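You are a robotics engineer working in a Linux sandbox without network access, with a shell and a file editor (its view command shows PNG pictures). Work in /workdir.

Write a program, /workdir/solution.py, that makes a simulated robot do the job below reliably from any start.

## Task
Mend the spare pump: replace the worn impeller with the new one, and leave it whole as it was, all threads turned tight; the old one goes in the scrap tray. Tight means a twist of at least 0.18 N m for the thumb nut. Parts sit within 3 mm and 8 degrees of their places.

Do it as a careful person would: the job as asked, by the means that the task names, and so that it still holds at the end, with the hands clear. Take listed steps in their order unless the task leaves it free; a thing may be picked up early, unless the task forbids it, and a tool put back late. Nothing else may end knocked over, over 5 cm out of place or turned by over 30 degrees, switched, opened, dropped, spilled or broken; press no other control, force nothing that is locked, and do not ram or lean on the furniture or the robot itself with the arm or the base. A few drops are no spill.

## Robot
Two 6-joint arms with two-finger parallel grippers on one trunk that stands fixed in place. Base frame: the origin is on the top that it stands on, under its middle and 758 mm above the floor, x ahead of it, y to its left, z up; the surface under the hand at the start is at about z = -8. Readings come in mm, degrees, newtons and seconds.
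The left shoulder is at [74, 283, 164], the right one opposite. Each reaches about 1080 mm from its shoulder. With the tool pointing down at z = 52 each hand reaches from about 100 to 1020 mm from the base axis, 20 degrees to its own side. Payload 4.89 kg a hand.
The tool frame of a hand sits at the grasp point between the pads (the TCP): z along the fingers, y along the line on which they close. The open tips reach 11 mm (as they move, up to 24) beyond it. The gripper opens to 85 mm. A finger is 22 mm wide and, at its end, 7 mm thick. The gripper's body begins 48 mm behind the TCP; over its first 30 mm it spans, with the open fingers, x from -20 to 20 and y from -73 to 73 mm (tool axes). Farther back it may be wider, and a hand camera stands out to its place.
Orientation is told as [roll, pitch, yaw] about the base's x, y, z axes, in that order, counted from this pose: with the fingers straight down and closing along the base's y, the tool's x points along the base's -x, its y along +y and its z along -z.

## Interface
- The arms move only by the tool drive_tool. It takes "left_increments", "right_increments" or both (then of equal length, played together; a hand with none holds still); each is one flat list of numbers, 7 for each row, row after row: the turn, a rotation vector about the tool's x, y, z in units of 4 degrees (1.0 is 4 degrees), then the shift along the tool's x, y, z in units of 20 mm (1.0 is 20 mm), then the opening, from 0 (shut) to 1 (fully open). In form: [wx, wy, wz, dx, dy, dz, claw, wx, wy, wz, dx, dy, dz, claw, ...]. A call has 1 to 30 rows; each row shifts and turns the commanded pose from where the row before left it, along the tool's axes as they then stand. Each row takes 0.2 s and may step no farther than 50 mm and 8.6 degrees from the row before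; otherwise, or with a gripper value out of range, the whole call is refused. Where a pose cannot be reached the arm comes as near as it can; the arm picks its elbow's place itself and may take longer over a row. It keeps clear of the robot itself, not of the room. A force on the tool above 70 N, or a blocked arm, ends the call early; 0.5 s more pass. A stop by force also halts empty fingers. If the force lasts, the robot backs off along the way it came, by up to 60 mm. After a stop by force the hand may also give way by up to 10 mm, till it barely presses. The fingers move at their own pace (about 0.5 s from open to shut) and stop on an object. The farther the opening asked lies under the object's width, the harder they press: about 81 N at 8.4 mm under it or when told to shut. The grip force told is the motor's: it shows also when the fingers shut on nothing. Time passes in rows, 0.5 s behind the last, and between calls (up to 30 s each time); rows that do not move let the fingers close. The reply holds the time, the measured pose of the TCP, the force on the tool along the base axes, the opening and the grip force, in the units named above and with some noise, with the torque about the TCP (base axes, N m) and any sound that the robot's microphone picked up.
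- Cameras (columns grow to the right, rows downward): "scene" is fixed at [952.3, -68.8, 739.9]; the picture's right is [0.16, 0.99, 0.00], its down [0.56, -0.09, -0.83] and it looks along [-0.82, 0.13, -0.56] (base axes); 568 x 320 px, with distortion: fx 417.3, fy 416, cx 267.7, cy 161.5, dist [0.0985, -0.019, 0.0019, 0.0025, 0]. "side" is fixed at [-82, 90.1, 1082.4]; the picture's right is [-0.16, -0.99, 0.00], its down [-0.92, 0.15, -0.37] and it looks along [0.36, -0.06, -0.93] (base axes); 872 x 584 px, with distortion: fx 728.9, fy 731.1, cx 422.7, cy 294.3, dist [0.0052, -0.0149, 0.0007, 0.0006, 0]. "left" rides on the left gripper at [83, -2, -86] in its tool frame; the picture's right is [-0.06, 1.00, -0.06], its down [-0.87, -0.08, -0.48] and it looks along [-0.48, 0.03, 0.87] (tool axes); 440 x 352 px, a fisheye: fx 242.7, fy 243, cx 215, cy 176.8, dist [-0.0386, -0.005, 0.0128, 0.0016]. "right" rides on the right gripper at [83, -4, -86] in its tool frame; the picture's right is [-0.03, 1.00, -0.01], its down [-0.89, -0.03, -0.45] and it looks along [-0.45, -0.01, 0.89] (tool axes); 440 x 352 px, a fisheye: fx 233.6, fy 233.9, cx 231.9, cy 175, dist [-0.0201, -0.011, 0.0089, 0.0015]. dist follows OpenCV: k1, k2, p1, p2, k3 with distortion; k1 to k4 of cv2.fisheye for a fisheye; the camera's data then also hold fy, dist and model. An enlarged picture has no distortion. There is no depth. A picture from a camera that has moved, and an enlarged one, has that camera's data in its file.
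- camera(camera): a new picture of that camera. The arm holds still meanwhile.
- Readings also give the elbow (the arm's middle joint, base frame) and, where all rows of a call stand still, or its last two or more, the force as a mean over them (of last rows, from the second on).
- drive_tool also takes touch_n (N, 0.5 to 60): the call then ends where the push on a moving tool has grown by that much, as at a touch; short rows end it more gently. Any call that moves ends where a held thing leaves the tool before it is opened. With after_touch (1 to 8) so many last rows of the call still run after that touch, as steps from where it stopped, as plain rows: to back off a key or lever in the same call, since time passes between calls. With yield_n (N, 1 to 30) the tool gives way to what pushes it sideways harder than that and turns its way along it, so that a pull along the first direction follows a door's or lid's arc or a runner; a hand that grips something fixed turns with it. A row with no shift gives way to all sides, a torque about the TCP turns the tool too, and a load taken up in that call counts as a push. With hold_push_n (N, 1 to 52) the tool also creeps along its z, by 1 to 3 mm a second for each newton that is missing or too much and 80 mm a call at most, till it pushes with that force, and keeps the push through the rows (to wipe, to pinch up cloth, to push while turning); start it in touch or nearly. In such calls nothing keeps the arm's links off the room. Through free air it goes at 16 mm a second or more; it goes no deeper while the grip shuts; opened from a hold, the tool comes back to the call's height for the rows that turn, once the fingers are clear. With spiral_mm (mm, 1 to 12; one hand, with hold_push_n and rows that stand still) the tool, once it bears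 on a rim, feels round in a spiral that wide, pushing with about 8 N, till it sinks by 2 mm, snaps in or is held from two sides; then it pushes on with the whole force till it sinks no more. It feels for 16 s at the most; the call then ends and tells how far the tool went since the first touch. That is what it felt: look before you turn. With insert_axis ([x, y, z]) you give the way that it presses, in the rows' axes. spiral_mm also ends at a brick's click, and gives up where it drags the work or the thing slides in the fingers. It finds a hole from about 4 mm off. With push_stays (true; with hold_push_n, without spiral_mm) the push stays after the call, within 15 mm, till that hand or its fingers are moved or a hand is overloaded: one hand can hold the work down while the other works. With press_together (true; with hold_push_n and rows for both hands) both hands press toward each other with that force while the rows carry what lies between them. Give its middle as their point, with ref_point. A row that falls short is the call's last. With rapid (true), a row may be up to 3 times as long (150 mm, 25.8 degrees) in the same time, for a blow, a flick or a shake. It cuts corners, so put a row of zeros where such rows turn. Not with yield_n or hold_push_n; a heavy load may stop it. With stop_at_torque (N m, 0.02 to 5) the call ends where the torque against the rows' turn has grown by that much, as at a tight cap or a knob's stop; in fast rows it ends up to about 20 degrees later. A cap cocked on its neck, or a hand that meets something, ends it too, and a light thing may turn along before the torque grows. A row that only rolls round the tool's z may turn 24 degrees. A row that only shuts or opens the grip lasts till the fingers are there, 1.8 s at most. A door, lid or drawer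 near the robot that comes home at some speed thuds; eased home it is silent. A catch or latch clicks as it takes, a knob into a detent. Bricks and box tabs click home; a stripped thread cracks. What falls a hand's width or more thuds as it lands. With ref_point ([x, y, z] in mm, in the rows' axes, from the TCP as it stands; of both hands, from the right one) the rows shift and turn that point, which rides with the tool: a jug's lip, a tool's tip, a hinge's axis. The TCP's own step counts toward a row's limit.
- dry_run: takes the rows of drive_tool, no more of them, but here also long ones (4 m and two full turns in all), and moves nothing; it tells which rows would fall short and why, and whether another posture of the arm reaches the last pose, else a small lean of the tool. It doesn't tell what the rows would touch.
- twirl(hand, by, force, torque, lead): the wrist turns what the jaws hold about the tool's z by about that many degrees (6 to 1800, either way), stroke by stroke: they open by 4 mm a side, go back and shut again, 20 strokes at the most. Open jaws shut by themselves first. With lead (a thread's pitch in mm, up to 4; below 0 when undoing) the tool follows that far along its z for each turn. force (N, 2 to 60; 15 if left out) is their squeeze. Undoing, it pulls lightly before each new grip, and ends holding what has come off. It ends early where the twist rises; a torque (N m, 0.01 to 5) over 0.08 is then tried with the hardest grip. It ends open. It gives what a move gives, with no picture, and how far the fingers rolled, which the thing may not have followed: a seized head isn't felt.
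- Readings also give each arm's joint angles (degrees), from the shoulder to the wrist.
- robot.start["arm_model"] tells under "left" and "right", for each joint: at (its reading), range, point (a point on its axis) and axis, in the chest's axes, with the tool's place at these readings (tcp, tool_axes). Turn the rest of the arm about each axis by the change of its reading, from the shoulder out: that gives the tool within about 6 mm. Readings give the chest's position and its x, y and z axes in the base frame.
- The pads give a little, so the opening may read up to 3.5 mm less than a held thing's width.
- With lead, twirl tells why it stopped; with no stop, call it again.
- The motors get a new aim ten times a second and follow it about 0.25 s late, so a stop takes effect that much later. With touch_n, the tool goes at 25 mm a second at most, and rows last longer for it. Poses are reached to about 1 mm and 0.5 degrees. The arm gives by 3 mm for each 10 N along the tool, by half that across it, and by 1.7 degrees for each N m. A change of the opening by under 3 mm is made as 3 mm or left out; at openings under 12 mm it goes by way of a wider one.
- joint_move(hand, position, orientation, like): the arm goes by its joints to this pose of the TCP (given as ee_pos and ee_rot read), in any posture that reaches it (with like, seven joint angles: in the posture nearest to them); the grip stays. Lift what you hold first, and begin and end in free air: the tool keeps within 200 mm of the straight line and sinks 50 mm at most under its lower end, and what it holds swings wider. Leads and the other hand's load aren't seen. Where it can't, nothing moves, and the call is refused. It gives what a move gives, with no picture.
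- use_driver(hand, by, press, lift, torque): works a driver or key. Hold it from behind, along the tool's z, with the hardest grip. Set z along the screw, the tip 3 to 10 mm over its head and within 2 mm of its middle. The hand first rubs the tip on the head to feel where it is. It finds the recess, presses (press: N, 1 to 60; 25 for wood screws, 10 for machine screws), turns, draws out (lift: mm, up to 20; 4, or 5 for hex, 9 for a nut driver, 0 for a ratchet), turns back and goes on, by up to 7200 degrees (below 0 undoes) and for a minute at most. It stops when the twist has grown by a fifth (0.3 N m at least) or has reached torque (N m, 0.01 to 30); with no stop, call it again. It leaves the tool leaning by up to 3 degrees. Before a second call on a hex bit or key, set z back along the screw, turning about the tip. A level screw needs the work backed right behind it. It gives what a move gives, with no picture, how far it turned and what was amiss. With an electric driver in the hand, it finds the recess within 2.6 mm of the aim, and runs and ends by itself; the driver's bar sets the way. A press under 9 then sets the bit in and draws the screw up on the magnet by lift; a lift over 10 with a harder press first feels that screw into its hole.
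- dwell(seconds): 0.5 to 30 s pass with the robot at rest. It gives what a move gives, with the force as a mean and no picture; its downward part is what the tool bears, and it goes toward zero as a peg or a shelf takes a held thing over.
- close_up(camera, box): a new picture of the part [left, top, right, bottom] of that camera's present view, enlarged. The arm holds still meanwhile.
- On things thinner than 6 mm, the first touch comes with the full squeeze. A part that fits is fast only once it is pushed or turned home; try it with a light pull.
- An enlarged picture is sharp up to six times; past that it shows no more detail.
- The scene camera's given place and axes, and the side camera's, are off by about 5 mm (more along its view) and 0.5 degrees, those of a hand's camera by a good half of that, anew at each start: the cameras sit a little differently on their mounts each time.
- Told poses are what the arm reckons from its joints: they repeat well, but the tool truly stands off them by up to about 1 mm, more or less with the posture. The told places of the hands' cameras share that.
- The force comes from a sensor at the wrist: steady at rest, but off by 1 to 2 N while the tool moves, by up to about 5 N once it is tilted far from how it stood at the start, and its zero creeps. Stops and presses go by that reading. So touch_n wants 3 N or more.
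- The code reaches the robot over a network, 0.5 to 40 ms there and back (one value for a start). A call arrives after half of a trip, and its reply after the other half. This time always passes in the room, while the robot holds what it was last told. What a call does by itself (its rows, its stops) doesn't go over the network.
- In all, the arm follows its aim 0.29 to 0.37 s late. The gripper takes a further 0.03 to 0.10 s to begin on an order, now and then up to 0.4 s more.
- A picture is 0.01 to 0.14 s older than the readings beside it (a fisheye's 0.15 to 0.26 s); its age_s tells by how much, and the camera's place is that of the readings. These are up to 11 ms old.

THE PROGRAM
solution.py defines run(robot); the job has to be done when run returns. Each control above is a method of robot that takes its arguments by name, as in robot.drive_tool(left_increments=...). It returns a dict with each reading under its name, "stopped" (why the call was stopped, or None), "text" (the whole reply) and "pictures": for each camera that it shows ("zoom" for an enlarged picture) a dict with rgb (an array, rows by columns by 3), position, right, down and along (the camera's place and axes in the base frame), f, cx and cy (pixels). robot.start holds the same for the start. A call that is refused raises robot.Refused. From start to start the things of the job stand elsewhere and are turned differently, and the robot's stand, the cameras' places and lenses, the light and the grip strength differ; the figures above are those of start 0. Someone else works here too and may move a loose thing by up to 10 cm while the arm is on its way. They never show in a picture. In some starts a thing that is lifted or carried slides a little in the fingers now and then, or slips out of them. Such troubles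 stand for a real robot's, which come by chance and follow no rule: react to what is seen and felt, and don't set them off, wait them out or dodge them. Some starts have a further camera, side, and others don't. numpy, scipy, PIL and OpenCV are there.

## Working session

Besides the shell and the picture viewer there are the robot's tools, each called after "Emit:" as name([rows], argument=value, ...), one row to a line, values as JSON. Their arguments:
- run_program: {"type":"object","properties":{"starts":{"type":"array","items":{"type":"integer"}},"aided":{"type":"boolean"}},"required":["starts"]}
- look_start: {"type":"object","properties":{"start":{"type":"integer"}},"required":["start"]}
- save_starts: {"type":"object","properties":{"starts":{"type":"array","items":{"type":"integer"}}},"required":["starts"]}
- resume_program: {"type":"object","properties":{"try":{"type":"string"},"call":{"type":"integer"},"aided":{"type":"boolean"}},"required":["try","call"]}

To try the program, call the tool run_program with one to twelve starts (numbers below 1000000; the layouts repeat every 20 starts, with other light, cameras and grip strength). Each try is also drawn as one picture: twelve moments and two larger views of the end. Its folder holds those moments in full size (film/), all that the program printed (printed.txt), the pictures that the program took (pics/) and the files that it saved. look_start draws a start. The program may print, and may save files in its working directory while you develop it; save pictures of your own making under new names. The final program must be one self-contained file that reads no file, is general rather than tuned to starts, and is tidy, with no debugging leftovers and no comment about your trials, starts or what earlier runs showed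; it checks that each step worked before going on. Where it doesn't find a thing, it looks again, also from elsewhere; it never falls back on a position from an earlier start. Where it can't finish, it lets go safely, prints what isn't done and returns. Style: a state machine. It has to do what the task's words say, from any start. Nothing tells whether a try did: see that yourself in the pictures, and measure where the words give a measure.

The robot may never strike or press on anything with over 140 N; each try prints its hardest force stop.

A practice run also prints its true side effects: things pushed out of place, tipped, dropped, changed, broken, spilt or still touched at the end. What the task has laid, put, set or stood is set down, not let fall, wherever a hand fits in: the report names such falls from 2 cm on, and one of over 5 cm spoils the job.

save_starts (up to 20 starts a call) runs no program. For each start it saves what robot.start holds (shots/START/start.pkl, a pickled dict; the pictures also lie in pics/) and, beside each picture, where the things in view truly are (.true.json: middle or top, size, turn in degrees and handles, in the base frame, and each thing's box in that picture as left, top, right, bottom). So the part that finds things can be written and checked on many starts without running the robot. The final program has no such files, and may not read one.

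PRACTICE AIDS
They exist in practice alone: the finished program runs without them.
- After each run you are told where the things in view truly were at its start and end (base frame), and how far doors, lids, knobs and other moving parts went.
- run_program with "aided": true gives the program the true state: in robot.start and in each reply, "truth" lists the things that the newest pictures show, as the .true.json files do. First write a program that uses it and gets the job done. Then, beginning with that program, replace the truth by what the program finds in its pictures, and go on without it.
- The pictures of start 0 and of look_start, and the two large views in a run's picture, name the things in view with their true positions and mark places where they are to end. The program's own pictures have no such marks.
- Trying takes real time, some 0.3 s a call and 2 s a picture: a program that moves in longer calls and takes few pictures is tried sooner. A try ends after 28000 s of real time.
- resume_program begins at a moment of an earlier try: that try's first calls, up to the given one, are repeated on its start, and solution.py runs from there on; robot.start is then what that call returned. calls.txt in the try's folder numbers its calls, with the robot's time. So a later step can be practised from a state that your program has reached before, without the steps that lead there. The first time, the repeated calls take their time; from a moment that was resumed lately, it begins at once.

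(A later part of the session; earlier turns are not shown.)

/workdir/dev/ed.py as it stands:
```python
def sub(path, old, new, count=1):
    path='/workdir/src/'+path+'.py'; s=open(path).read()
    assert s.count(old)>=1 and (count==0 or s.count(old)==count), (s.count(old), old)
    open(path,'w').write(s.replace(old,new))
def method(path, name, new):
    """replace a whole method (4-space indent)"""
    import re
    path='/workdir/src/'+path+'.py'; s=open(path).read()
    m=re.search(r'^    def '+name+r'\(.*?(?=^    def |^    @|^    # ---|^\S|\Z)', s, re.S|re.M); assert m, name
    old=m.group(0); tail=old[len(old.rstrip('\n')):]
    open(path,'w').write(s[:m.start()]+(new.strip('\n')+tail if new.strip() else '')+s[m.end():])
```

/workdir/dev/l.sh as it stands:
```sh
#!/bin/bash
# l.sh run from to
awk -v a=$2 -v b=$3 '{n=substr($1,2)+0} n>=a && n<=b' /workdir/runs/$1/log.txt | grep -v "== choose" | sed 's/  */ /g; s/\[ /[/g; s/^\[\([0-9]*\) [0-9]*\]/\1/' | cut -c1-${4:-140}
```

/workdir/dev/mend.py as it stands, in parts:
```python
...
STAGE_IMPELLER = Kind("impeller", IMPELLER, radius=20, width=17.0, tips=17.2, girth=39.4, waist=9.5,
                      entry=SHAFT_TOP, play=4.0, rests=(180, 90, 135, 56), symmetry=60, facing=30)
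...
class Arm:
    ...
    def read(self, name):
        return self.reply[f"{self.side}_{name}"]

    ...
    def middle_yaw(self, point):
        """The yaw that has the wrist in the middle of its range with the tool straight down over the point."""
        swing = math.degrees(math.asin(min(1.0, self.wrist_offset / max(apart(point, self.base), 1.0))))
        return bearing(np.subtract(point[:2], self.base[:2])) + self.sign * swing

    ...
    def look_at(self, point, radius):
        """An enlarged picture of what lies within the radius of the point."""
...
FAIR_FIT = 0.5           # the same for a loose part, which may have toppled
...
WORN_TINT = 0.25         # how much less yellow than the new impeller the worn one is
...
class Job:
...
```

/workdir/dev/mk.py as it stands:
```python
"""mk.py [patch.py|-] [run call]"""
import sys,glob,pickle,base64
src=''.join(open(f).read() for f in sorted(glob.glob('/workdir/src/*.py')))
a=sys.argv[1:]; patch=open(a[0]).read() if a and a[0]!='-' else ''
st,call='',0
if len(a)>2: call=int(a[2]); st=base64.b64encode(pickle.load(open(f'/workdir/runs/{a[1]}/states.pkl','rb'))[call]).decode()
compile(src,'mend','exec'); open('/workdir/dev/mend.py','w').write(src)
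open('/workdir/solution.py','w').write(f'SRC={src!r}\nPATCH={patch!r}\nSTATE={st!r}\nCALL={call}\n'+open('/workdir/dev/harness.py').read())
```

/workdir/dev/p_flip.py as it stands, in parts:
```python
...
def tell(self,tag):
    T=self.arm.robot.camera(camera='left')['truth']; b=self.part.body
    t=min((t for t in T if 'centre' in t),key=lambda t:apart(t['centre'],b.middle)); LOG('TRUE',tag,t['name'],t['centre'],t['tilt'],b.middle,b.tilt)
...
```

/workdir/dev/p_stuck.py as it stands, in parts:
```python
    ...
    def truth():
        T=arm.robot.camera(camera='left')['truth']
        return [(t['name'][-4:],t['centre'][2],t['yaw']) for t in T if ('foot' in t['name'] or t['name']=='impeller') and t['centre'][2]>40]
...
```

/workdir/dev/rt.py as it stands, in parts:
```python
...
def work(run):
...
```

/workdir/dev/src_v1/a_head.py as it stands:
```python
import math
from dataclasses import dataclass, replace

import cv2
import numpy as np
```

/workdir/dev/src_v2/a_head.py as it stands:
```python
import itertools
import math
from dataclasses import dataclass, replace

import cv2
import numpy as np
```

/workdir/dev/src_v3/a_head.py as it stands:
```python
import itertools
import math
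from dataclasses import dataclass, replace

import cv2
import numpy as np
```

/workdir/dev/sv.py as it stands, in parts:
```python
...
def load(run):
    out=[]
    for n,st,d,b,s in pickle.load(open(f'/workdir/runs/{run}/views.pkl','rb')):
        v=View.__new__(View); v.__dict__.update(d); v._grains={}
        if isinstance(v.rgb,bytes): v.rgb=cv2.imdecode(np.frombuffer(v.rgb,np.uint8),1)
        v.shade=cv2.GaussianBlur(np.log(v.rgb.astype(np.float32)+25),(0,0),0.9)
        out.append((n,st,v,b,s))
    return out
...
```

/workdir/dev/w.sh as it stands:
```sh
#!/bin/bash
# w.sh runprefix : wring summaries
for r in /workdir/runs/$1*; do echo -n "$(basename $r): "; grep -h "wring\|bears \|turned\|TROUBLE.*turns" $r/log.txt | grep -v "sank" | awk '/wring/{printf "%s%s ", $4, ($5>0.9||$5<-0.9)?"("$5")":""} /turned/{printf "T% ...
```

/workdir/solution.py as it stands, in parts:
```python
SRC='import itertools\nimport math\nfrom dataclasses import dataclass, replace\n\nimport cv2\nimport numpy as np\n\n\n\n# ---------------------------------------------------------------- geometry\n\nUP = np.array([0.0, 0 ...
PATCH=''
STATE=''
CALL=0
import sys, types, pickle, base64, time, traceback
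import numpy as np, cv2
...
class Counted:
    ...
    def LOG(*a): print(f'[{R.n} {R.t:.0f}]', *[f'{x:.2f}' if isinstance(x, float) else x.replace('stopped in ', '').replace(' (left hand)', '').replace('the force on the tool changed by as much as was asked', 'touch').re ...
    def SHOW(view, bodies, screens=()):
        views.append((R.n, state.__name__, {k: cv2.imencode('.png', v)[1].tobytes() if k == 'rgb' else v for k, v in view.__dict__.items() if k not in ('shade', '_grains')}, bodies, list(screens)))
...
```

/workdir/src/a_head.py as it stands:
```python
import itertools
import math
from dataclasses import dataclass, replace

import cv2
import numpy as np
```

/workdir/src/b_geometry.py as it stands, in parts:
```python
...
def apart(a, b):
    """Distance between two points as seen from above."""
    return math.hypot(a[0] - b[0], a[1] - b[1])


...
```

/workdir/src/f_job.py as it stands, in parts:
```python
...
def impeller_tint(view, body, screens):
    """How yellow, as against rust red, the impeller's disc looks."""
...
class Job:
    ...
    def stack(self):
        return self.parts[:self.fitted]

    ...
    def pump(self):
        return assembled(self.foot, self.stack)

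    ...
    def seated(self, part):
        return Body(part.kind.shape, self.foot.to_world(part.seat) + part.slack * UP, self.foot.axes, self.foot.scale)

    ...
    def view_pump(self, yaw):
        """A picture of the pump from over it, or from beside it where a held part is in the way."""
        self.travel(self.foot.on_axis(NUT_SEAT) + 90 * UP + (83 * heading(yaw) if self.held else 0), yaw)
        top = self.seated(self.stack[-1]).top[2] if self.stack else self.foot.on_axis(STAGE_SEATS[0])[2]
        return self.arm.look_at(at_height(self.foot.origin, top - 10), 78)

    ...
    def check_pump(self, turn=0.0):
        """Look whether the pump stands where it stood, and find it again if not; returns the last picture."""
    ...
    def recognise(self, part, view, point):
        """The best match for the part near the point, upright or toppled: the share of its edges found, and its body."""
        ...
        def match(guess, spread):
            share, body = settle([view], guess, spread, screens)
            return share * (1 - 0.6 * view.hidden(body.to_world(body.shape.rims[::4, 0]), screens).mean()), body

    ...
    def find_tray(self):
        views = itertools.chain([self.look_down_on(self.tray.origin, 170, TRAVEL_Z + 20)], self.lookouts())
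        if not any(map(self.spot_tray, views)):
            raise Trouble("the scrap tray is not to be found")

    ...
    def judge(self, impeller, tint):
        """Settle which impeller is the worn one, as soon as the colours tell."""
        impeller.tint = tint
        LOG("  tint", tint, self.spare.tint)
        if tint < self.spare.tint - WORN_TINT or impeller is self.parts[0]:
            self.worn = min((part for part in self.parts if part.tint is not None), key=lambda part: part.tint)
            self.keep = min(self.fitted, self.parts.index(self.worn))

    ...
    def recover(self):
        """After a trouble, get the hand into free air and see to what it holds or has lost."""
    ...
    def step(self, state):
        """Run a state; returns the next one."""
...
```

View /workdir/pics/v.png

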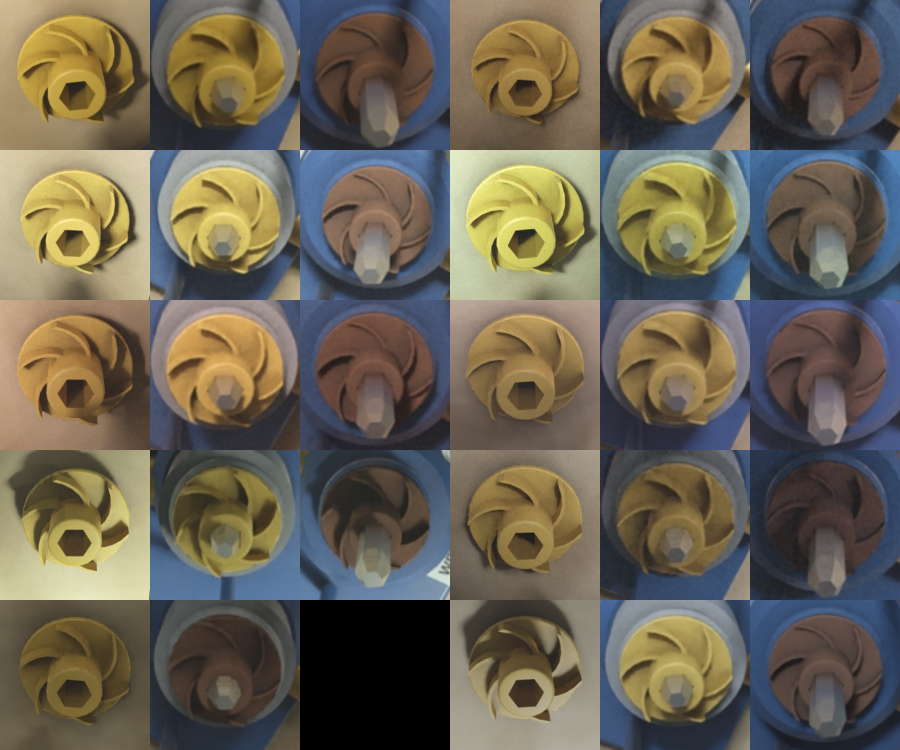

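```bash
cd /workdir && cat > /tmp/e3.py <<'EOF'
import sys; sys.path.insert(0,'/workdir/dev')
from ed import *
method('f_job','judge','''
    def examine(self):
        """Look at the bared impeller from two sides, for glare pales it; settle which is worn once the colours tell."""
        part = self.part
        self.check_pump()
        part.tint = max(impeller_tint(view, self.seated(part), self.pump.whole) for view in self.opposite_views())
        LOG("  tint", part.tint, self.spare.tint)
        if part.tint < self.spare.tint - WORN_TINT or part is self.parts[0]:
            self.worn = min((seen for seen in self.parts if seen.tint is not None), key=lambda seen: seen.tint)
            self.keep = min(self.fitted, self.parts.index(self.worn))
        return self.choose
''')
sub('f_job','''        if part.kind is STAGE_IMPELLER and self.worn is None:
            self.judge(part, impeller_tint(view, body, self.pump.whole))
            if self.fitted <= self.keep:
                return self.choose
''','')
sub('f_job','''            self.part = self.stack[-1]
''','''            self.part = self.stack[-1]
            if self.part.kind is STAGE_IMPELLER and self.part.tint is None:
                return self.examine
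''')
sub('f_job','''        middle = self.arm.middle_yaw(self.foot.origin)
        views = [self.view_pump(middle + turn) for turn in (-90, 90)]
''','''        views = self.opposite_views()
''')
sub('f_job','''    def fit_pump(self, views):''','''    def opposite_views(self):
        return [self.view_pump(self.arm.middle_yaw(self.foot.origin) + turn) for turn in (-90, 90)]

    def fit_pump(self, views):''')
sub('f_job','''        self.find_tray(); self.recognise(self.worn, self.arm.look_at(spot, 55), spot)
        if apart(spot, self.tray.origin) > 25:
''','''        self.find_tray()
        share, body = self.recognise(self.worn, self.arm.look_at(self.tray.origin, 55), self.tray.origin)
        if share < FAIR_FIT or apart(body.middle, self.tray.origin) > 30:
''')
sub('f_job','WORN_TINT = 0.25','WORN_TINT = 0.28')
EOF
python3 /tmp/e3.py && cat > dev/final.py <<'EOF'
import glob,re
src=''.join(open(f).read() for f in sorted(glob.glob('/workdir/src/*.py')))
out=[]
for l in src.split('\n'):
    if re.match(r'\s*(LOG|SHOW)\(',l): continue
    out.append(re.split(r'; \[?(?:LOG|SHOW)\(',l)[0])
s=re.sub(r'\n{4,}','\n\n\n','\n'.join(out)).rstrip()+'\n'
assert 'LOG' not in s and 'SHOW' not in s
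compile(s,'solution','exec'); open('/workdir/solution.py','w').write(s); print(len(s.split('\n')),'lines; longest',max(map(len,s.split('\n'))))
EOF
cat > src/g_run.py <<'EOF'


def run(robot):
    job = Job(robot)
    state = job.clear_way
    while state:
        state = job.step(state)
EOF
python3 - <<'EOF'
s=open('/workdir/src/a_head.py').read()
open('/workdir/src/a_head.py','w').write('''"""Mends the spare pump: takes it apart down to the worn impeller, swaps that for the new one and rebuilds it.

The left arm does the work. Things are found by fitting edge models of the parts to the pictures of its hand camera;
heights are found by touch. Job is the state machine: each state does one step, checks it and returns the next state,
and a step that fails raises Trouble, which leads to the state recover.
"""

'''+s)
EOF
python3 dev/final.py; python3 dev/mk.py -
```

```text
1694 lines; longest 135
```

Emit:
run_program(starts=[11,16,17,18,19,20,21,22,24,25,26,30], aided=true)

```text
start 11: the program ran to its end; ended at 1102 s after 460 calls; force stops 0; side effects: none; picture: runs/027_start11/film.png
truly, at the start (base frame, mm): spare pump foot middle [275.0, -21.0, 69.0], turned -65.0 degrees; impeller middle [315.0, 230.0, 18.0], turned 157.0 degrees; stage bowl middle [275.0, -21.0, 63.0], turned -65.0 degrees; stage bowl middle [275.0, -21.0, 89.0], turned -65.0 degrees; pump head middle [275.0, -21.0, 121.0], turned -65.0 degrees; thumb nut middle [255.0, 22.0, 129.0], turned 178.0 degrees; thumb nut middle [295.0, -64.0, 130.0], turned -111.0 degrees; scrap top [182.0, -237.0, 9.0], turned 81.0 degrees; starch bottle middle [494.0, 50.0, 111.0], turned -50.0 degrees; putty carton middle [538.0, 186.0, 92.0], turned 7.0 degrees; spare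 pump leaflet middle [489.0, -270.0, 123.0], turned -101.0 degrees; pump parts board middle [260.0, 55.0, 2.0], turned -97.0 degrees
truly, at the end (base frame, mm): spare pump foot middle [268.0, -23.0, 69.0], turned -76.0 degrees; impeller middle [268.0, -23.0, 60.0], turned 166.0 degrees; stage bowl middle [268.0, -23.0, 63.0], turned -31.0 degrees; stage bowl middle [268.0, -23.0, 89.0], turned -76.0 degrees; pump head middle [269.0, -23.0, 121.0], turned -76.0 degrees; thumb nut middle [256.0, 24.0, 128.0], turned 26.0 degrees; thumb nut middle [280.0, -69.0, 128.0], turned 161.0 degrees; worn impeller middle [182.0, -238.0, 22.0], turned -98.0 degrees; scrap top [183.0, -237.0, 9.0], turned 81.0 degrees; starch bottle middle [494.0, 50.0, 111.0], turned -50.0 degrees; pump parts board middle [261.0, 54.0, 2.0], turned -97.0 degrees; putty carton middle [538.0, 186.0, 92.0], turned 7.0 degrees
set_aside: the thumb nut slipped out of the fingers
tighten: the pump turns along with a thumb nut
END ok 460

start 16: the program ran to its end; ended at 853 s after 351 calls; force stops 0; side effects: none; picture: runs/027_start16/film.png
truly, at the start (base frame, mm): spare pump foot middle [381.0, -134.0, 60.0], turned -92.0 degrees; stage bowl middle [381.0, -134.0, 55.0], turned -92.0 degrees; impeller middle [338.0, 82.0, 11.0], turned 179.0 degrees; stage bowl middle [381.0, -134.0, 80.0], turned -92.0 degrees; pump head middle [381.0, -133.0, 111.0], turned -92.0 degrees; thumb nut middle [382.0, -88.0, 118.0], turned -92.0 degrees; thumb nut middle [379.0, -180.0, 118.0], turned 50.0 degrees; scrap top [318.0, -283.0, 2.0], turned -84.0 degrees; spare pump leaflet middle [591.0, -199.0, 114.0], turned -83.0 degrees; pump parts board middle [308.0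, 1.0, -5.0], turned -80.0 degrees
truly, at the end (base frame, mm): spare pump foot middle [381.0, -133.0, 60.0], turned -92.0 degrees; stage bowl middle [381.0, -134.0, 55.0], turned -94.0 degrees; impeller middle [381.0, -133.0, 77.0], turned 143.0 degrees; stage bowl middle [380.0, -134.0, 80.0], turned -64.0 degrees; pump head middle [380.0, -134.0, 111.0], turned -93.0 degrees; thumb nut middle [382.0, -87.0, 118.0], turned -49.0 degrees; thumb nut middle [378.0, -179.0, 118.0], turned 143.0 degrees; scrap top [319.0, -283.0, 2.0], turned -84.0 degrees; pump parts board middle [309.0, 2.0, -5.0], turned -80.0 degrees
END ok 351

start 17: the program ran to its end; ended at 1149 s after 474 calls; force stops 0; side effects: none; picture: runs/027_start17/film.png
truly, at the start (base frame, mm): spare pump foot middle [316.0, -8.0, 64.0], turned -61.0 degrees; impeller middle [207.0, 202.0, 17.0], turned 81.0 degrees; stage bowl middle [315.0, -8.0, 59.0], turned -61.0 degrees; stage bowl middle [315.0, -8.0, 83.0], turned -61.0 degrees; pump head middle [315.0, -8.0, 112.0], turned -61.0 degrees; thumb nut middle [294.0, 31.0, 120.0], turned -89.0 degrees; thumb nut middle [337.0, -47.0, 120.0], turned 52.0 degrees; scrap top [294.0, -268.0, 10.0], turned -161.0 degrees; tomato seedling middle [498.0, 186.0, 55.0], turned 159.0 degrees; spare pump leaflet middle [569.0, -102.0, 120.0], turned -77.0 degrees; pump parts board middle [288.0, 38.0, 2.0], turned -81.0 degrees
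truly, at the end (base frame, mm): spare pump foot middle [322.0, -6.0, 64.0], turned -70.0 degrees; impeller middle [321.0, -6.0, 56.0], turned 53.0 degrees; stage bowl middle [322.0, -6.0, 59.0], turned 109.0 degrees; stage bowl middle [322.0, -7.0, 83.0], turned -40.0 degrees; pump head middle [322.0, -7.0, 112.0], turned -70.0 degrees; thumb nut middle [306.0, 36.0, 119.0], turned -176.0 degrees; thumb nut middle [337.0, -48.0, 119.0], turned -47.0 degrees; worn impeller middle [294.0, -269.0, 21.0], turned -91.0 degrees; scrap top [294.0, -269.0, 10.0], turned -161.0 degrees; pump parts board middle [289.0, 37.0, 2.0], turned -81.0 degrees; spare pump leaflet middle [569.0, -102.0, 120.0], turned -77.0 degrees
tighten: the pump turns along with a thumb nut
END ok 474

start 18: the program ran to its end; ended at 826 s after 414 calls; force stops 0; side effects: none; picture: runs/027_start18/film.png
truly, at the start (base frame, mm): spare pump foot middle [278.0, 82.0, 72.0], turned -76.0 degrees; stage bowl middle [277.0, 82.0, 66.0], turned -76.0 degrees; impeller middle [287.0, 269.0, 15.0], turned -156.0 degrees; stage bowl middle [277.0, 82.0, 95.0], turned -76.0 degrees; pump head middle [277.0, 81.0, 131.0], turned -76.0 degrees; thumb nut middle [265.0, 129.0, 140.0], turned -86.0 degrees; thumb nut middle [289.0, 34.0, 138.0], turned -76.0 degrees; scrap top [267.0, -152.0, 5.0], turned 165.0 degrees; spare pump leaflet middle [585.0, -143.0, 121.0], turned -84.0 degrees; scrap tray middle [267.0, -152.0, 15.0], turned 165.0 degrees
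truly, at the end (base frame, mm): spare pump foot middle [278.0, 82.0, 72.0], turned -76.0 degrees; stage bowl middle [278.0, 81.0, 66.0], turned -76.0 degrees; impeller middle [277.0, 82.0, 92.0], turned 165.0 degrees; stage bowl middle [277.0, 82.0, 95.0], turned -24.0 degrees; pump head middle [474.0, 149.0, 16.0], turned 168.0 degrees; thumb nut middle [308.0, -48.0, 10.0], turned 57.0 degrees; thumb nut middle [368.0, 182.0, 10.0], turned -56.0 degrees; worn impeller middle [267.0, -153.0, 20.0], turned -87.0 degrees; scrap top [267.0, -152.0, 5.0], turned 165.0 degrees; scrap tray middle [267.0, -152.0, 15.0], turned 165.0 degrees; pump parts board middle [287.0, 131.0, -3.0], turned -87.0 degrees
set_aside: the left hand did not get to [283. 257. 216.]: stopped in row 5 (left hand): the held thing left the tool; the commanded pose is now the measured one
fit_on: the left hand did not get to [329. 148. 220.]: stopped in row 8 (left hand): the held thing left the tool; the commanded pose is now the measured one
find_lost: the pump head is not to be found
find_lost: the pump head is not to be found
find_lost: the pump head is not to be found
find_lost: the pump head is not to be found
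find_lost: the pump head is not to be found
find_lost: the pump head is not to be found
find_lost: the pump head is not to be found
find_lost: the pump head is not to be found
Not done: the pump is not whole; the thumb nuts are not tight
END ok 414

start 19: the program ran to its end; ended at 1082 s after 436 calls; force stops 0; side effects: none; picture: runs/027_start19/film.png
truly, at the start (base frame, mm): spare pump foot middle [322.0, -109.0, 62.0], turned -78.0 degrees; impeller middle [279.0, 22.0, 14.0], turned -132.0 degrees; stage bowl middle [321.0, -110.0, 57.0], turned -78.0 degrees; stage bowl middle [321.0, -110.0, 82.0], turned -78.0 degrees; pump head middle [321.0, -110.0, 112.0], turned -78.0 degrees; thumb nut middle [311.0, -63.0, 118.0], turned -78.0 degrees; thumb nut middle [331.0, -156.0, 118.0], turned -78.0 degrees; scrap top [283.0, -289.0, 6.0], turned 106.0 degrees; starch bottle middle [543.0, 106.0, 108.0], turned -137.0 degrees; putty carton middle [316.0, -500.0, 89.0], turned -31.0 degrees; spare pump leaflet middle [541.0, -234.0, 120.0], turned -85.0 degrees; scrap tray middle [283.0, -289.0, 14.0], turned 106.0 degrees
truly, at the end (base frame, mm): spare pump foot middle [320.0, -109.0, 62.0], turned -81.0 degrees; impeller middle [320.0, -110.0, 54.0], turned -140.0 degrees; stage bowl middle [320.0, -110.0, 57.0], turned -94.0 degrees; stage bowl middle [320.0, -110.0, 82.0], turned -39.0 degrees; pump head middle [320.0, -110.0, 111.0], turned -82.0 degrees; thumb nut middle [312.0, -63.0, 118.0], turned -158.0 degrees; thumb nut middle [327.0, -156.0, 118.0], turned -98.0 degrees; scrap top [283.0, -289.0, 6.0], turned 106.0 degrees; pump parts board middle [287.0, 16.0, -2.0], turned -84.0 degrees; starch bottle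 middle [543.0, 106.0, 108.0], turned -137.0 degrees
END ok 436

start 20: the program ran to its end; ended at 1058 s after 430 calls; force stops 0; side effects: none; picture: runs/027_start20/film.png
truly, at the start (base frame, mm): spare pump foot middle [226.0, 86.0, 68.0], turned -146.0 degrees; impeller middle [204.0, -75.0, 13.0], turned 151.0 degrees; stage bowl middle [226.0, 86.0, 62.0], turned -146.0 degrees; stage bowl middle [226.0, 86.0, 91.0], turned -146.0 degrees; pump head middle [226.0, 86.0, 125.0], turned -146.0 degrees; thumb nut middle [265.0, 112.0, 135.0], turned 136.0 degrees; thumb nut middle [187.0, 60.0, 133.0], turned -44.0 degrees; scrap top [119.0, -225.0, 4.0], turned 80.0 degrees; grey primer tin middle [577.0, 124.0, 63.0], turned -66.0 degrees; spare pump leaflet middle [429.0, -286.0, 118.0], turned -107.0 degrees
truly, at the end (base frame, mm): spare pump foot middle [231.0, 80.0, 68.0], turned -149.0 degrees; impeller middle [231.0, 80.0, 59.0], turned -150.0 degrees; stage bowl middle [231.0, 80.0, 62.0], turned -149.0 degrees; stage bowl middle [231.0, 80.0, 91.0], turned -149.0 degrees; pump head middle [231.0, 80.0, 125.0], turned -149.0 degrees; thumb nut middle [271.0, 105.0, 132.0], turned 46.0 degrees; thumb nut middle [191.0, 56.0, 132.0], turned -126.0 degrees; worn impeller middle [111.0, -232.0, 17.0], turned 77.0 degrees; scrap top [112.0, -232.0, 4.0], turned 80.0 degrees; pump parts board middle [234.0, 53.0, -4.0], turned -106.0 degrees
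END ok 430

start 21: the program ran to its end; ended at 1100 s after 473 calls; force stops 0; side effects: none; picture: runs/027_start21/film.png
truly, at the start (base frame, mm): spare pump foot middle [225.0, 33.0, 74.0], turned -84.0 degrees; impeller middle [237.0, 151.0, 19.0], turned -26.0 degrees; stage bowl middle [225.0, 33.0, 68.0], turned -84.0 degrees; stage bowl middle [225.0, 33.0, 97.0], turned -84.0 degrees; pump head middle [225.0, 32.0, 132.0], turned -84.0 degrees; thumb nut middle [219.0, 82.0, 141.0], turned -102.0 degrees; thumb nut middle [230.0, -17.0, 138.0], turned -84.0 degrees; scrap top [207.0, -237.0, 9.0], turned -8.0 degrees; spare pump leaflet middle [494.0, -213.0, 124.0], turned -92.0 degrees; sprats tin middle [510.0, 117.0, 47.0], turned -155.0 degrees
truly, at the end (base frame, mm): spare pump foot middle [226.0, 33.0, 74.0], turned -83.0 degrees; impeller middle [226.0, 33.0, 65.0], turned -84.0 degrees; stage bowl middle [226.0, 33.0, 68.0], turned -118.0 degrees; stage bowl middle [226.0, 33.0, 97.0], turned -53.0 degrees; pump head middle [226.0, 33.0, 131.0], turned -84.0 degrees; thumb nut middle [220.0, 82.0, 139.0], turned 35.0 degrees; thumb nut middle [232.0, -16.0, 139.0], turned -35.0 degrees; worn impeller middle [208.0, -237.0, 22.0], turned -96.0 degrees; scrap top [208.0, -237.0, 9.0], turned -8.0 degrees; pump parts board middle [258.0, 73.0, 1.0], turned -92.0 degrees; sprats tin middle [510.0, 117.0, 47.0], turned -155.0 degrees; spare pump leaflet middle [494.0, -213.0, 124.0], turned -92.0 degrees
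END ok 473

start 22: the program ran to its end; ended at 1030 s after 444 calls; force stops 0; side effects: none; picture: runs/027_start22/film.png
truly, at the start (base frame, mm): spare pump foot middle [308.0, -80.0, 65.0], turned -85.0 degrees; impeller middle [290.0, 90.0, 13.0], turned 51.0 degrees; stage bowl middle [308.0, -80.0, 60.0], turned -85.0 degrees; stage bowl middle [308.0, -80.0, 86.0], turned -85.0 degrees; pump head middle [308.0, -80.0, 119.0], turned -85.0 degrees; thumb nut middle [303.0, -32.0, 128.0], turned -159.0 degrees; thumb nut middle [312.0, -128.0, 128.0], turned 89.0 degrees; scrap top [232.0, -271.0, 4.0], turned 85.0 degrees; spare pump leaflet middle [539.0, -194.0, 121.0], turned -92.0 degrees; preserve jar middle [601.0, 363.0, 106.0], turned -36.0 degrees; scrap tray middle [232.0, -271.0, 12.0], turned 85.0 degrees; pump parts board middle [290.0, 33.0, -4.0], turned -91.0 degrees
truly, at the end (base frame, mm): spare pump foot middle [308.0, -79.0, 65.0], turned -85.0 degrees; impeller middle [307.0, -79.0, 56.0], turned -29.0 degrees; stage bowl middle [308.0, -79.0, 60.0], turned -9.0 degrees; stage bowl middle [307.0, -79.0, 86.0], turned -9.0 degrees; pump head middle [307.0, -79.0, 119.0], turned -86.0 degrees; thumb nut middle [303.0, -31.0, 126.0], turned 13.0 degrees; thumb nut middle [312.0, -127.0, 126.0], turned -34.0 degrees; worn impeller middle [233.0, -271.0, 17.0], turned -95.0 degrees; scrap top [233.0, -271.0, 4.0], turned 85.0 degrees; pump parts board middle [290.0, 33.0, -4.0], turned -91.0 degrees
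END ok 444

start 24: the program ran to its end; ended at 1175 s after 486 calls; force stops 0; side effects: none; picture: runs/027_start24/film.png
truly, at the start (base frame, mm): spare pump foot middle [343.0, 52.0, 68.0], turned -101.0 degrees; impeller middle [272.0, 275.0, 19.0], turned -86.0 degrees; stage bowl middle [343.0, 52.0, 62.0], turned -101.0 degrees; stage bowl middle [343.0, 52.0, 88.0], turned -101.0 degrees; pump head middle [343.0, 52.0, 118.0], turned -101.0 degrees; thumb nut middle [352.0, 98.0, 126.0], turned -177.0 degrees; thumb nut middle [334.0, 7.0, 125.0], turned -101.0 degrees; scrap top [276.0, -163.0, 11.0], turned -179.0 degrees; spare pump leaflet middle [565.0, -152.0, 124.0], turned -97.0 degrees; scrap tray middle [276.0, -163.0, 19.0], turned -179.0 degrees
truly, at the end (base frame, mm): spare pump foot middle [344.0, 52.0, 68.0], turned -102.0 degrees; impeller middle [344.0, 52.0, 59.0], turned -161.0 degrees; stage bowl middle [343.0, 52.0, 62.0], turned -175.0 degrees; stage bowl middle [343.0, 52.0, 88.0], turned -102.0 degrees; pump head middle [343.0, 53.0, 118.0], turned -102.0 degrees; thumb nut middle [352.0, 98.0, 125.0], turned -111.0 degrees; thumb nut middle [334.0, 7.0, 125.0], turned 125.0 degrees; worn impeller middle [275.0, -163.0, 23.0], turned -88.0 degrees; scrap top [277.0, -164.0, 11.0], turned -179.0 degrees; scrap tray middle [277.0, -164.0, 19.0], turned -179.0 degrees; pump parts board middle [326.0, 141.0, 3.0], turned -91.0 degrees
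END ok 486

start 25: the program ran to its end; ended at 901 s after 391 calls; force stops 0; side effects: none; picture: runs/027_start25/film.png
truly, at the start (base frame, mm): spare pump foot middle [352.0, 74.0, 63.0], turned -72.0 degrees; stage bowl middle [351.0, 74.0, 58.0], turned -72.0 degrees; impeller middle [345.0, -113.0, 13.0], turned -58.0 degrees; stage bowl middle [351.0, 74.0, 84.0], turned -72.0 degrees; pump head middle [352.0, 73.0, 116.0], turned -72.0 degrees; thumb nut middle [337.0, 119.0, 124.0], turned 74.0 degrees; thumb nut middle [366.0, 29.0, 122.0], turned -72.0 degrees; scrap top [255.0, -72.0, 4.0], turned -141.0 degrees; sprats tin middle [567.0, 266.0, 42.0], turned -77.0 degrees; spare pump leaflet middle [607.0, -220.0, 119.0], turned -80.0 degrees; pump parts board middle [314.0, -7.0, -4.0], turned -81.0 degrees
truly, at the end (base frame, mm): spare pump foot middle [352.0, 74.0, 63.0], turned -72.0 degrees; stage bowl middle [352.0, 74.0, 58.0], turned -75.0 degrees; impeller middle [352.0, 74.0, 80.0], turned -75.0 degrees; stage bowl middle [352.0, 74.0, 84.0], turned -60.0 degrees; pump head middle [353.0, 74.0, 115.0], turned -73.0 degrees; thumb nut middle [338.0, 119.0, 122.0], turned -137.0 degrees; thumb nut middle [366.0, 30.0, 122.0], turned 62.0 degrees; worn impeller middle [255.0, -72.0, 16.0], turned -84.0 degrees; scrap top [255.0, -71.0, 4.0], turned -141.0 degrees; scrap tray middle [255.0, -71.0, 13.0], turned -141.0 degrees; pump parts board middle [314.0, -7.0, -4.0], turned -81.0 degrees
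set_aside: the left hand did not get to [243.  65. 215.]: stopped in row 13 (left hand): the held thing left the tool; the commanded pose is now the measured one
END ok 391

start 26: the program ran to its end; ended at 959 s after 400 calls; force stops 0; side effects: none; picture: runs/027_start26/film.png
truly, at the start (base frame, mm): spare pump foot middle [338.0, -107.0, 63.0], turned -91.0 degrees; stage bowl middle [337.0, -107.0, 58.0], turned -91.0 degrees; impeller middle [324.0, 16.0, 14.0], turned 22.0 degrees; stage bowl middle [337.0, -107.0, 83.0], turned -91.0 degrees; pump head middle [337.0, -107.0, 114.0], turned -91.0 degrees; thumb nut middle [338.0, -60.0, 122.0], turned 169.0 degrees; thumb nut middle [337.0, -154.0, 121.0], turned -91.0 degrees; scrap top [238.0, -366.0, 5.0], turned 76.0 degrees; putty carton middle [550.0, 30.0, 88.0], turned 12.0 degrees; spare pump leaflet middle [525.0, -296.0, 118.0], turned -95.0 degrees
truly, at the end (base frame, mm): spare pump foot middle [337.0, -108.0, 63.0], turned -91.0 degrees; stage bowl middle [337.0, -108.0, 58.0], turned -92.0 degrees; impeller middle [337.0, -108.0, 80.0], turned -92.0 degrees; stage bowl middle [337.0, -109.0, 83.0], turned -92.0 degrees; pump head middle [336.0, -109.0, 114.0], turned -91.0 degrees; thumb nut middle [338.0, -61.0, 121.0], turned -87.0 degrees; thumb nut middle [336.0, -155.0, 121.0], turned -19.0 degrees; scrap top [238.0, -366.0, 5.0], turned 76.0 degrees; putty carton middle [550.0, 30.0, 88.0], turned 12.0 degrees; pump parts board middle [295.0, -73.0, -2.0], turned -94.0 degrees
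END ok 400

start 30: the program ran to its end; ended at 530 s after 257 calls; force stops 0; side effects: none; picture: runs/027_start30/film.png
truly, at the start (base frame, mm): spare pump foot middle [211.0, -24.0, 68.0], turned -145.0 degrees; impeller middle [186.0, 141.0, 15.0], turned -89.0 degrees; stage bowl middle [210.0, -23.0, 62.0], turned -145.0 degrees; stage bowl middle [210.0, -23.0, 90.0], turned -145.0 degrees; pump head middle [210.0, -23.0, 123.0], turned -145.0 degrees; thumb nut middle [248.0, 3.0, 131.0], turned 158.0 degrees; thumb nut middle [173.0, -50.0, 132.0], turned -127.0 degrees; scrap top [149.0, -280.0, 5.0], turned 87.0 degrees; spare pump leaflet middle [434.0, -240.0, 117.0], turned -91.0 degrees; light bulb box middle [516.0, 235.0, 40.0], turned -169.0 degrees
truly, at the end (base frame, mm): spare pump foot middle [211.0, -24.0, 68.0], turned -145.0 degrees; impeller middle [186.0, 141.0, 15.0], turned -89.0 degrees; stage bowl middle [211.0, -24.0, 62.0], turned -145.0 degrees; stage bowl middle [211.0, -24.0, 90.0], turned -145.0 degrees; pump head middle [211.0, -24.0, 123.0], turned -145.0 degrees; thumb nut middle [241.0, -134.0, 10.0], turned -117.0 degrees; thumb nut middle [270.0, 106.0, 10.0], turned -55.0 degrees; scrap top [150.0, -280.0, 5.0], turned 87.0 degrees; pump parts board middle [213.0, -1.0, -3.0], turned -93.0 degrees; spare pump leaflet middle [434.0, -240.0, 117.0], turned -91.0 degrees
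set_aside: the left hand did not get to [272. 217. 217.]: stopped in row 4 (left hand): the held thing left the tool; the commanded pose is now the measured one
find_lost: the pump is not to be found
find_lost: the pump is not to be found
find_lost: the pump is not to be found
find_lost: the pump is not to be found
find_lost: the pump is not to be found
find_lost: the pump is not to be found
find_lost: the pump is not to be found
find_lost: the pump is not to be found
find_lost: the pump is not to be found
find_lost: the pump is not to be found
Not done: the worn impeller is not in the scrap tray; the new impeller is not fitted; the pump is not whole; the thumb nuts are not tight
END ok 257
```

```bash
cd /workdir && dev/w.sh 027 | grep "start1[179]\|start20"; grep "TROUBLE" runs/027*/log.txt | grep -v "not to be found" | sed 's/runs.027_start//; s/.log.txt//' | cut -c1-110; python3 - <<'EOF'
import pickle
for r,names in (('18',('head',)),('30',('head',)),('25',('nut','head','bowl','impeller'))):
    T=pickle.load(open(f'/workdir/runs/027_start{r}/truth.pkl','rb')); last=None
    if r=='25': continue
    for k in sorted(T):
        for t in T[k]:
            if 'head' in t['name']:
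                c=(t['centre'],t['tilt'],t['yaw'])
                if last is None or sum(abs(a-b) for a,b in zip(c[0],last[0]))>5: print(r,k,c)
                last=c
EOF
```

```text
027_start11: 0.00 0.00 T89/0 | T89/0 | b-1 0.26(-1.00) 0.34 0.44 T17/2 | b-1 0.16 0.23 0.25 0.29(-1.00) 0.47(-1.10) 0.22(-1.30) 0.18(-3.30) T46/0 | SLIP b0 0.64(-1.20) T3/2 | b-1 0.53(-1.90) T6/2 | 
027_start17: -0.02 -0.01 T90/0 | T90/0 | T90/0 | b-51 0.13 0.20 0.10(-1.40) 0.25(-3.50) T78/0 | SLIP b-6 0.15 0.14 0.20 0.14 0.23 0.29 0.33 0.29 0.42 0.51 T69/2 | b-1 0.67(-3.70) T7/2 | 
027_start19: 0.01 -0.01 T90/0 | T89/0 | b-38 0.10(-1.00) 0.26 0.37 0.27 0.22 0.55 0.62 T79/2 | b-1 0.33 0.33 T11/2 | 
027_start20: -0.01 -0.01 T90/0 | T89/0 | b-70 0.15 0.05 0.27 0.47 0.15(-1.50) 0.44(-2.20) T108/2 | b-1 0.31 0.39 T10/2 | 
11:[72 224] TROUBLE the thumb nut slipped out of the fingers
11:[418 1027] TROUBLE the pump turns along with a thumb nut
17:[404 1027] TROUBLE the pump turns along with a thumb nut
18:[185 476] TROUBLE the left hand did not get to [283. 257. 216.]: row 5: the held thing left the tool
18:[207 520] TROUBLE the left hand did not get to [329. 148. 220.]: row 8: the held thing left the tool
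25:[44 128] TROUBLE the left hand did not get to [243.  65. 215.]: row 13: the held thing left the tool
30:[88 244] TROUBLE the left hand did not get to [272. 217. 217.]: row 4: the held thing left the tool
18 1 ([277.0, 81.0, 131.0], 1, -76.0)
18 91 ([278.0, 81.0, 162.0], 0, -76.0)
18 92 ([316.0, 382.0, 210.0], 1, 23.0)
18 93 ([318.0, 383.0, 80.0], 0, 23.0)
18 95 ([318.0, 383.0, 36.0], 0, 23.0)
18 96 ([319.0, 383.0, 26.0], 0, 23.0)
18 172 ([232.0, 338.0, 25.0], 0, 24.0)
18 184 ([309.0, 322.0, 180.0], 36, -13.0)
18 185 ([319.0, 271.0, 25.0], 0, -16.0)
18 203 ([299.0, 1.0, 208.0], 0, -76.0)
18 205 ([228.0, 17.0, 209.0], 0, -128.0)
18 207 ([474.0, 126.0, 24.0], 138, 167.0)
18 208 ([474.0, 149.0, 16.0], 121, 168.0)
30 1 ([210.0, -23.0, 123.0], 0, -145.0)
30 87 ([210.0, -24.0, 151.0], 0, -145.0)
30 88 ([211.0, -24.0, 123.0], 0, -145.0)
```

View /workdir/runs/027_start30/film.png

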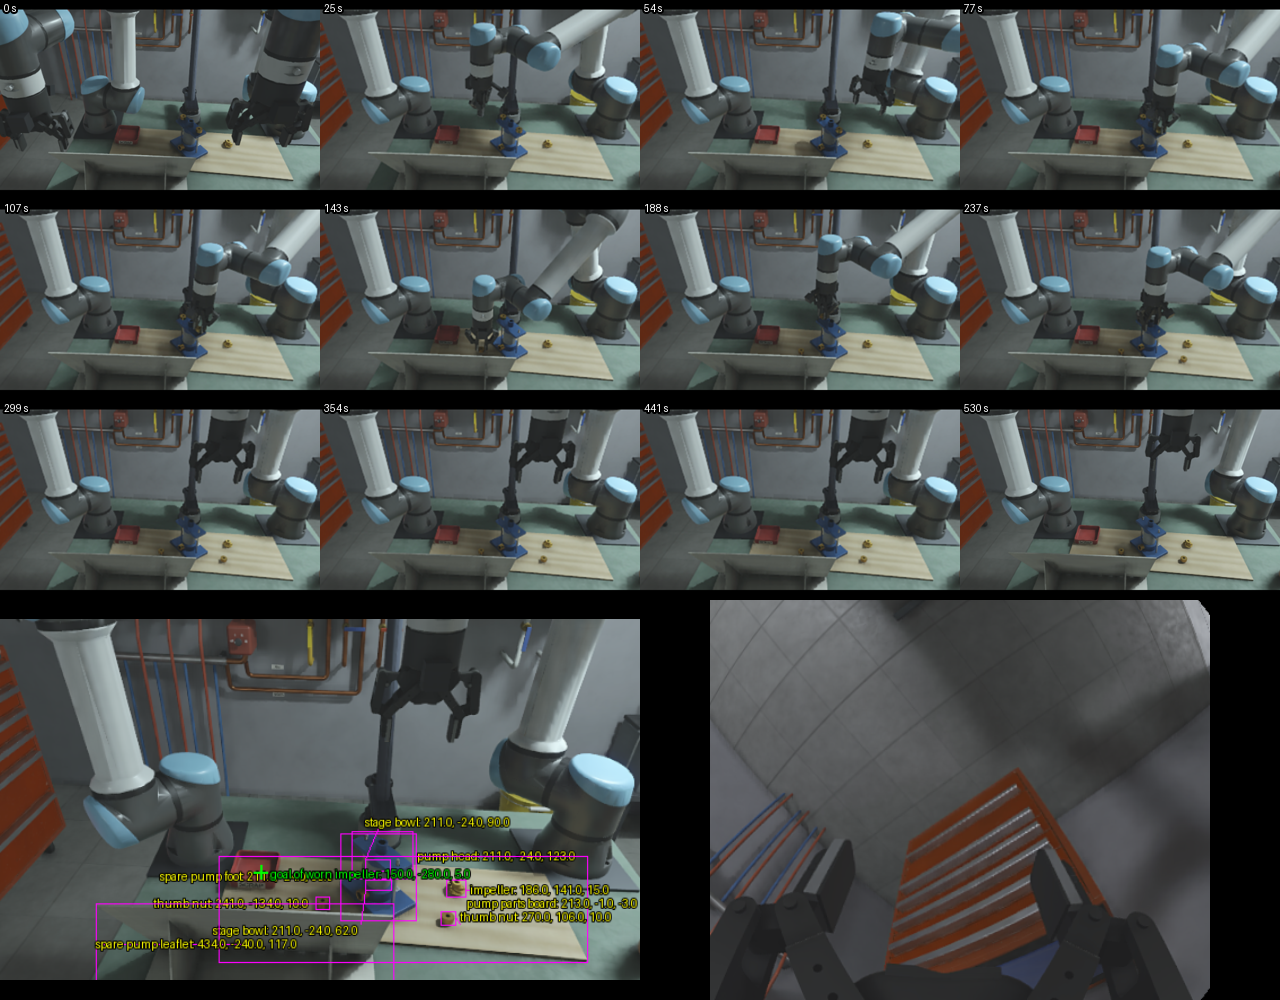

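```bash
cd /workdir && cat > dev/tl.py <<'EOF'
"""tl.py run name mm deg [from to] : truth timeline of things with that name"""
import pickle,sys,re
r,name,mm,deg=sys.argv[1],sys.argv[2],float(sys.argv[3]),float(sys.argv[4]); a,b=(int(x) for x in sys.argv[5:7]) if len(sys.argv)>5 else (0,9999)
T=pickle.load(open(f'/workdir/runs/{r}/truth.pkl','rb')); seen=[]
S=[(int(m[1]),m[2]) for m in re.finditer(r'\[(\d+) \d+\] == (\w+)',open(f'/workdir/runs/{r}/log.txt').read())]
out=[]
for k in sorted(T):
    for t in T[k]:
        if name in t['name'] and 'centre' in t:
            c=(t['centre'],t['tilt'],t['yaw'])
            if not any(sum(abs(x-y) for x,y in zip(c[0],l[0]))<=mm and abs((c[2]-l[2]+180)%360-180)<=deg and abs(c[1]-l[1])<8 for l in seen):
                seen.append(c)
                if a<=k<=b: out.append(f"{k} {[s for n,s in S if n<k][-1]} {','.join(str(int(x)) for x in c[0])} t{c[1]} y{int(c[2])}")
print(' | '.join(out))
EOF
python3 dev/tl.py 027_start16 bowl 6 4; echo; python3 dev/tl.py 027_start20 "parts board" 1 0.5; python3 dev/tl.py 027_start20 "foot" 1 0.5; echo; python3 dev/tl.py 027_start17 foot 1 0.5
```

```text
1 clear_way 381,-134,55 t0 y-92 | 1 clear_way 381,-134,80 t0 y-92 | 106 lift_off 381,-133,117 t0 y-92 | 108 set_aside 269,146,196 t0 y-28 | 109 set_aside 271,147,68 t0 y-28 | 111 set_aside 271,146,24 t0 y-29 | 112 set_aside 271,147,14 t0 y-29 | 163 fit_on 379,-216,183 t0 y-61 | 165 fit_on 381,-133,198 t0 y-61 | 166 fit_on 381,-133,134 t0 y-62 | 168 fit_on 380,-133,119 t0 y-62 | 169 fit_on 380,-133,103 t0 y-62 | 170 fit_on 381,-134,80 t0 y-63

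2 survey 240,60,-4 t0 y-106 | 325 start_thread 241,59,-4 t0 y-106 | 337 run_down 238,57,-4 t0 y-106 | 338 run_down 230,52,-4 t0 y-106 | 339 run_down 233,54,-4 t0 y-106 | 381 tighten 234,53,-4 t0 y-106
1 clear_way 226,86,68 t0 y-146 | 294 run_down 226,86,68 t0 y-147 | 325 start_thread 231,88,68 t0 y-141 | 337 run_down 228,87,68 t0 y-141 | 338 run_down 224,83,68 t0 y-143 | 339 run_down 227,84,68 t0 y-143 | 340 run_down 228,83,68 t0 y-145 | 357 run_down 228,84,68 t0 y-144 | 381 tighten 229,83,68 t0 y-144 | 399 tighten 230,82,68 t0 y-146 | 401 tighten 231,81,68 t0 y-149

1 clear_way 316,-8,64 t0 y-61 | 44 unscrew 315,-7,64 t0 y-61 | 156 lift_off 315,-7,64 t0 y-60 | 400 tighten 316,-7,64 t0 y-63 | 402 tighten 318,-6,64 t0 y-66 | 404 tighten 320,-6,64 t0 y-66 | 442 tighten 320,-6,64 t0 y-67 | 455 tighten 321,-6,64 t0 y-68 | 456 tighten 322,-6,64 t0 y-69 | 457 tighten 322,-6,64 t0 y-70
```

```bash
cd /workdir && dev/l.sh 027_start20 316 346 150; dev/l.sh 027_start16 110 113; dev/l.sh 027_start16 154 168; python3 dev/tl.py 027_start20 "nut" 1 400 320 345
```

```text
316 pump 6 0.84 [-0.42 -0.31 0.14] -0.02
319 in hand 0.94 [-0.35 0.45 -0.06] 0.11 0.00 slid 0.93 [-0.56 0.47 0.08] 0.54 w -0.35
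321 nut touch 11.30
322 first None 10.41
323 pull -0.09 14.60
325 ! {'the left tool went since the first touch': [1.6, 6.1, 0.0]}
325 SPIRAL None 8.60
326 first None 7.61
327 pull 6.44 7.51
329 == run_down thumb nut
333 slack 7.41
337 grip [1.28 0.94 0.87] [1.56 2.89 3.86] -0.65 82.80
110 in hand 0.87 [0.01 0.13 -0.13] 0.47 -0.00 slid 0.88 [0.03 0.08 -0.21] 0.37 w -0.02
112 put [270.82 146.61 -1.21] 0.13 0.16 [-29.8 -0.2 -0.2]
113 == examine impeller
154 pressed -0.11 [-2.88 4.56 17.85] [-0.17, -0.02, 0.09]
156 == fetch stage bowl
159 recognise 0.92 [270.52 146.97 14.38] 150.65 0.00 []
162 grip [0.18 0.13 0.07] [0.08 0.33 0.38] -0.32 63.10
162 == fit_on stage bowl
164 pump 3 0.87 [0.07 0.03 -0.21] 0.21
167 in hand 0.89 [0.1 0.1 -0.23] 0.19 0.00 slid 0.88 [0.17 0.11 -0.34] 0.21 w -0.32
320 start_thread 266,112,153 t0 y-74 | 322 start_thread 265,112,143 t1 y-48 | 323 start_thread 266,111,147 t0 y-48 | 324 start_thread 266,112,144 t0 y-74 | 325 start_thread 267,118,141 t0 y-73 | 325 start_thread 194,59,133 t0 y72 | 327 start_thread 267,119,140 t0 y-47 | 337 run_down 264,117,140 t0 y-46 | 337 run_down 192,58,133 t0 y73 | 338 run_down 262,111,139 t0 y4 | 338 run_down 186,55,133 t0 y70 | 339 run_down 189,57,133 t0 y70 | 340 run_down 266,111,138 t0 y102 | 344 run_down 266,111,135 t0 y-158
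```

```bash
cd /workdir && for r in runs/02[367]*; do grep -h "nut touch\|  first\|  pull\|SPIRAL\|== run_down\|  slack" $r/log.txt | awk -v r=$(basename $r | sed 's/_start/./') 'BEGIN{printf "%s:",r} /nut touch/{printf " | %s", $5; f=1} /  first/{printf " %s", $NF} /pull/{printf " p%.0f", $4} /SPIRAL/{printf " S%s", $NF} /slack/&&f{printf " s%s", $4; f=0} END{print ""}'; done | grep "|"
```

```text
023.0: | 10.83 7.23 p9 s7.51 | 8.56 7.16 p8 s7.65
023.1: | 11.81 12.01 p0 S9.01 8.01 p8 s7.81
023.2: | 6.93 6.13 p6 s6.46 | 6.96 5.66 p5 s6.40
023.5: | 6.48 5.58 p5 s5.02 | 6.18 5.08 p4 s4.93
023.6: | 8.37 7.27 p7 s7.64 | 7.62 6.72 p7 s7.39
026.1: | 11.42 7.82 p10 s8.26 | 9.08 7.98 p8 s8.10
026.10: | 6.88 5.99 p8 s5.88 | 7.02 6.02 p8 s5.78
026.12: | 7.02 6.12 p6 s5.79 | 7.23 6.03 p5 s6.18
026.13: | 7.56 6.46 p7 s6.13 | 7.71 6.51 p7 s6.64
026.14: | 9.85 4.95 p7 s5.07 | 5.94 5.04 p8 s5.13
026.15: | 9.04 7.84 p4 s7.72 | 8.97 7.77 p5 s7.88
026.3: | 6.66 5.46 p8 s5.23 | 10.01 5.51 p10 s5.60
026.4: | 7.71 6.81 p7 s6.85 | 7.90 6.90 p7 s6.95
026.7: | 6.07 4.88 p7 s5.35 | 6.64 5.44 p8 s5.51
026.8: | 8.49 7.39 p7 s7.35 | 8.25 7.15 p8 s7.23
026.9: | 8.14 6.94 p6 s7.48 | 8.58 7.48 p8 s7.61
027.11: | 7.12 5.92 p6 s6.19 | 6.78 5.68 p8 s5.98
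027.16: | 8.89 6.58 p7 s6.59 | 7.70 6.29 p7 s6.25
027.17: | 7.27 6.37 p7 s6.41 | 7.00 5.99 p7 s6.54
027.19: | 10.86 6.86 p6 s6.62 | 7.83 6.63 p7 s6.54
027.20: | 8.52 7.21 p9 s7.55 | 11.30 10.41 p-0 S8.60 7.61 p6 s7.41
027.21: | 9.31 7.91 p9 s7.96 | 9.12 8.22 p6 s8.17
027.22: | 6.98 6.08 p5 s6.32 | 6.95 6.05 p5 s6.24
027.24: | 8.26 6.56 p5 s6.59 | 10.65 7.15 p6 s7.16
027.25: | 5.95 4.65 p8 s4.90 | 6.04 4.55 p7 s4.78
027.26: | 8.28 7.08 p4 s7.11 | 8.25 7.15 p7 s7.28
```

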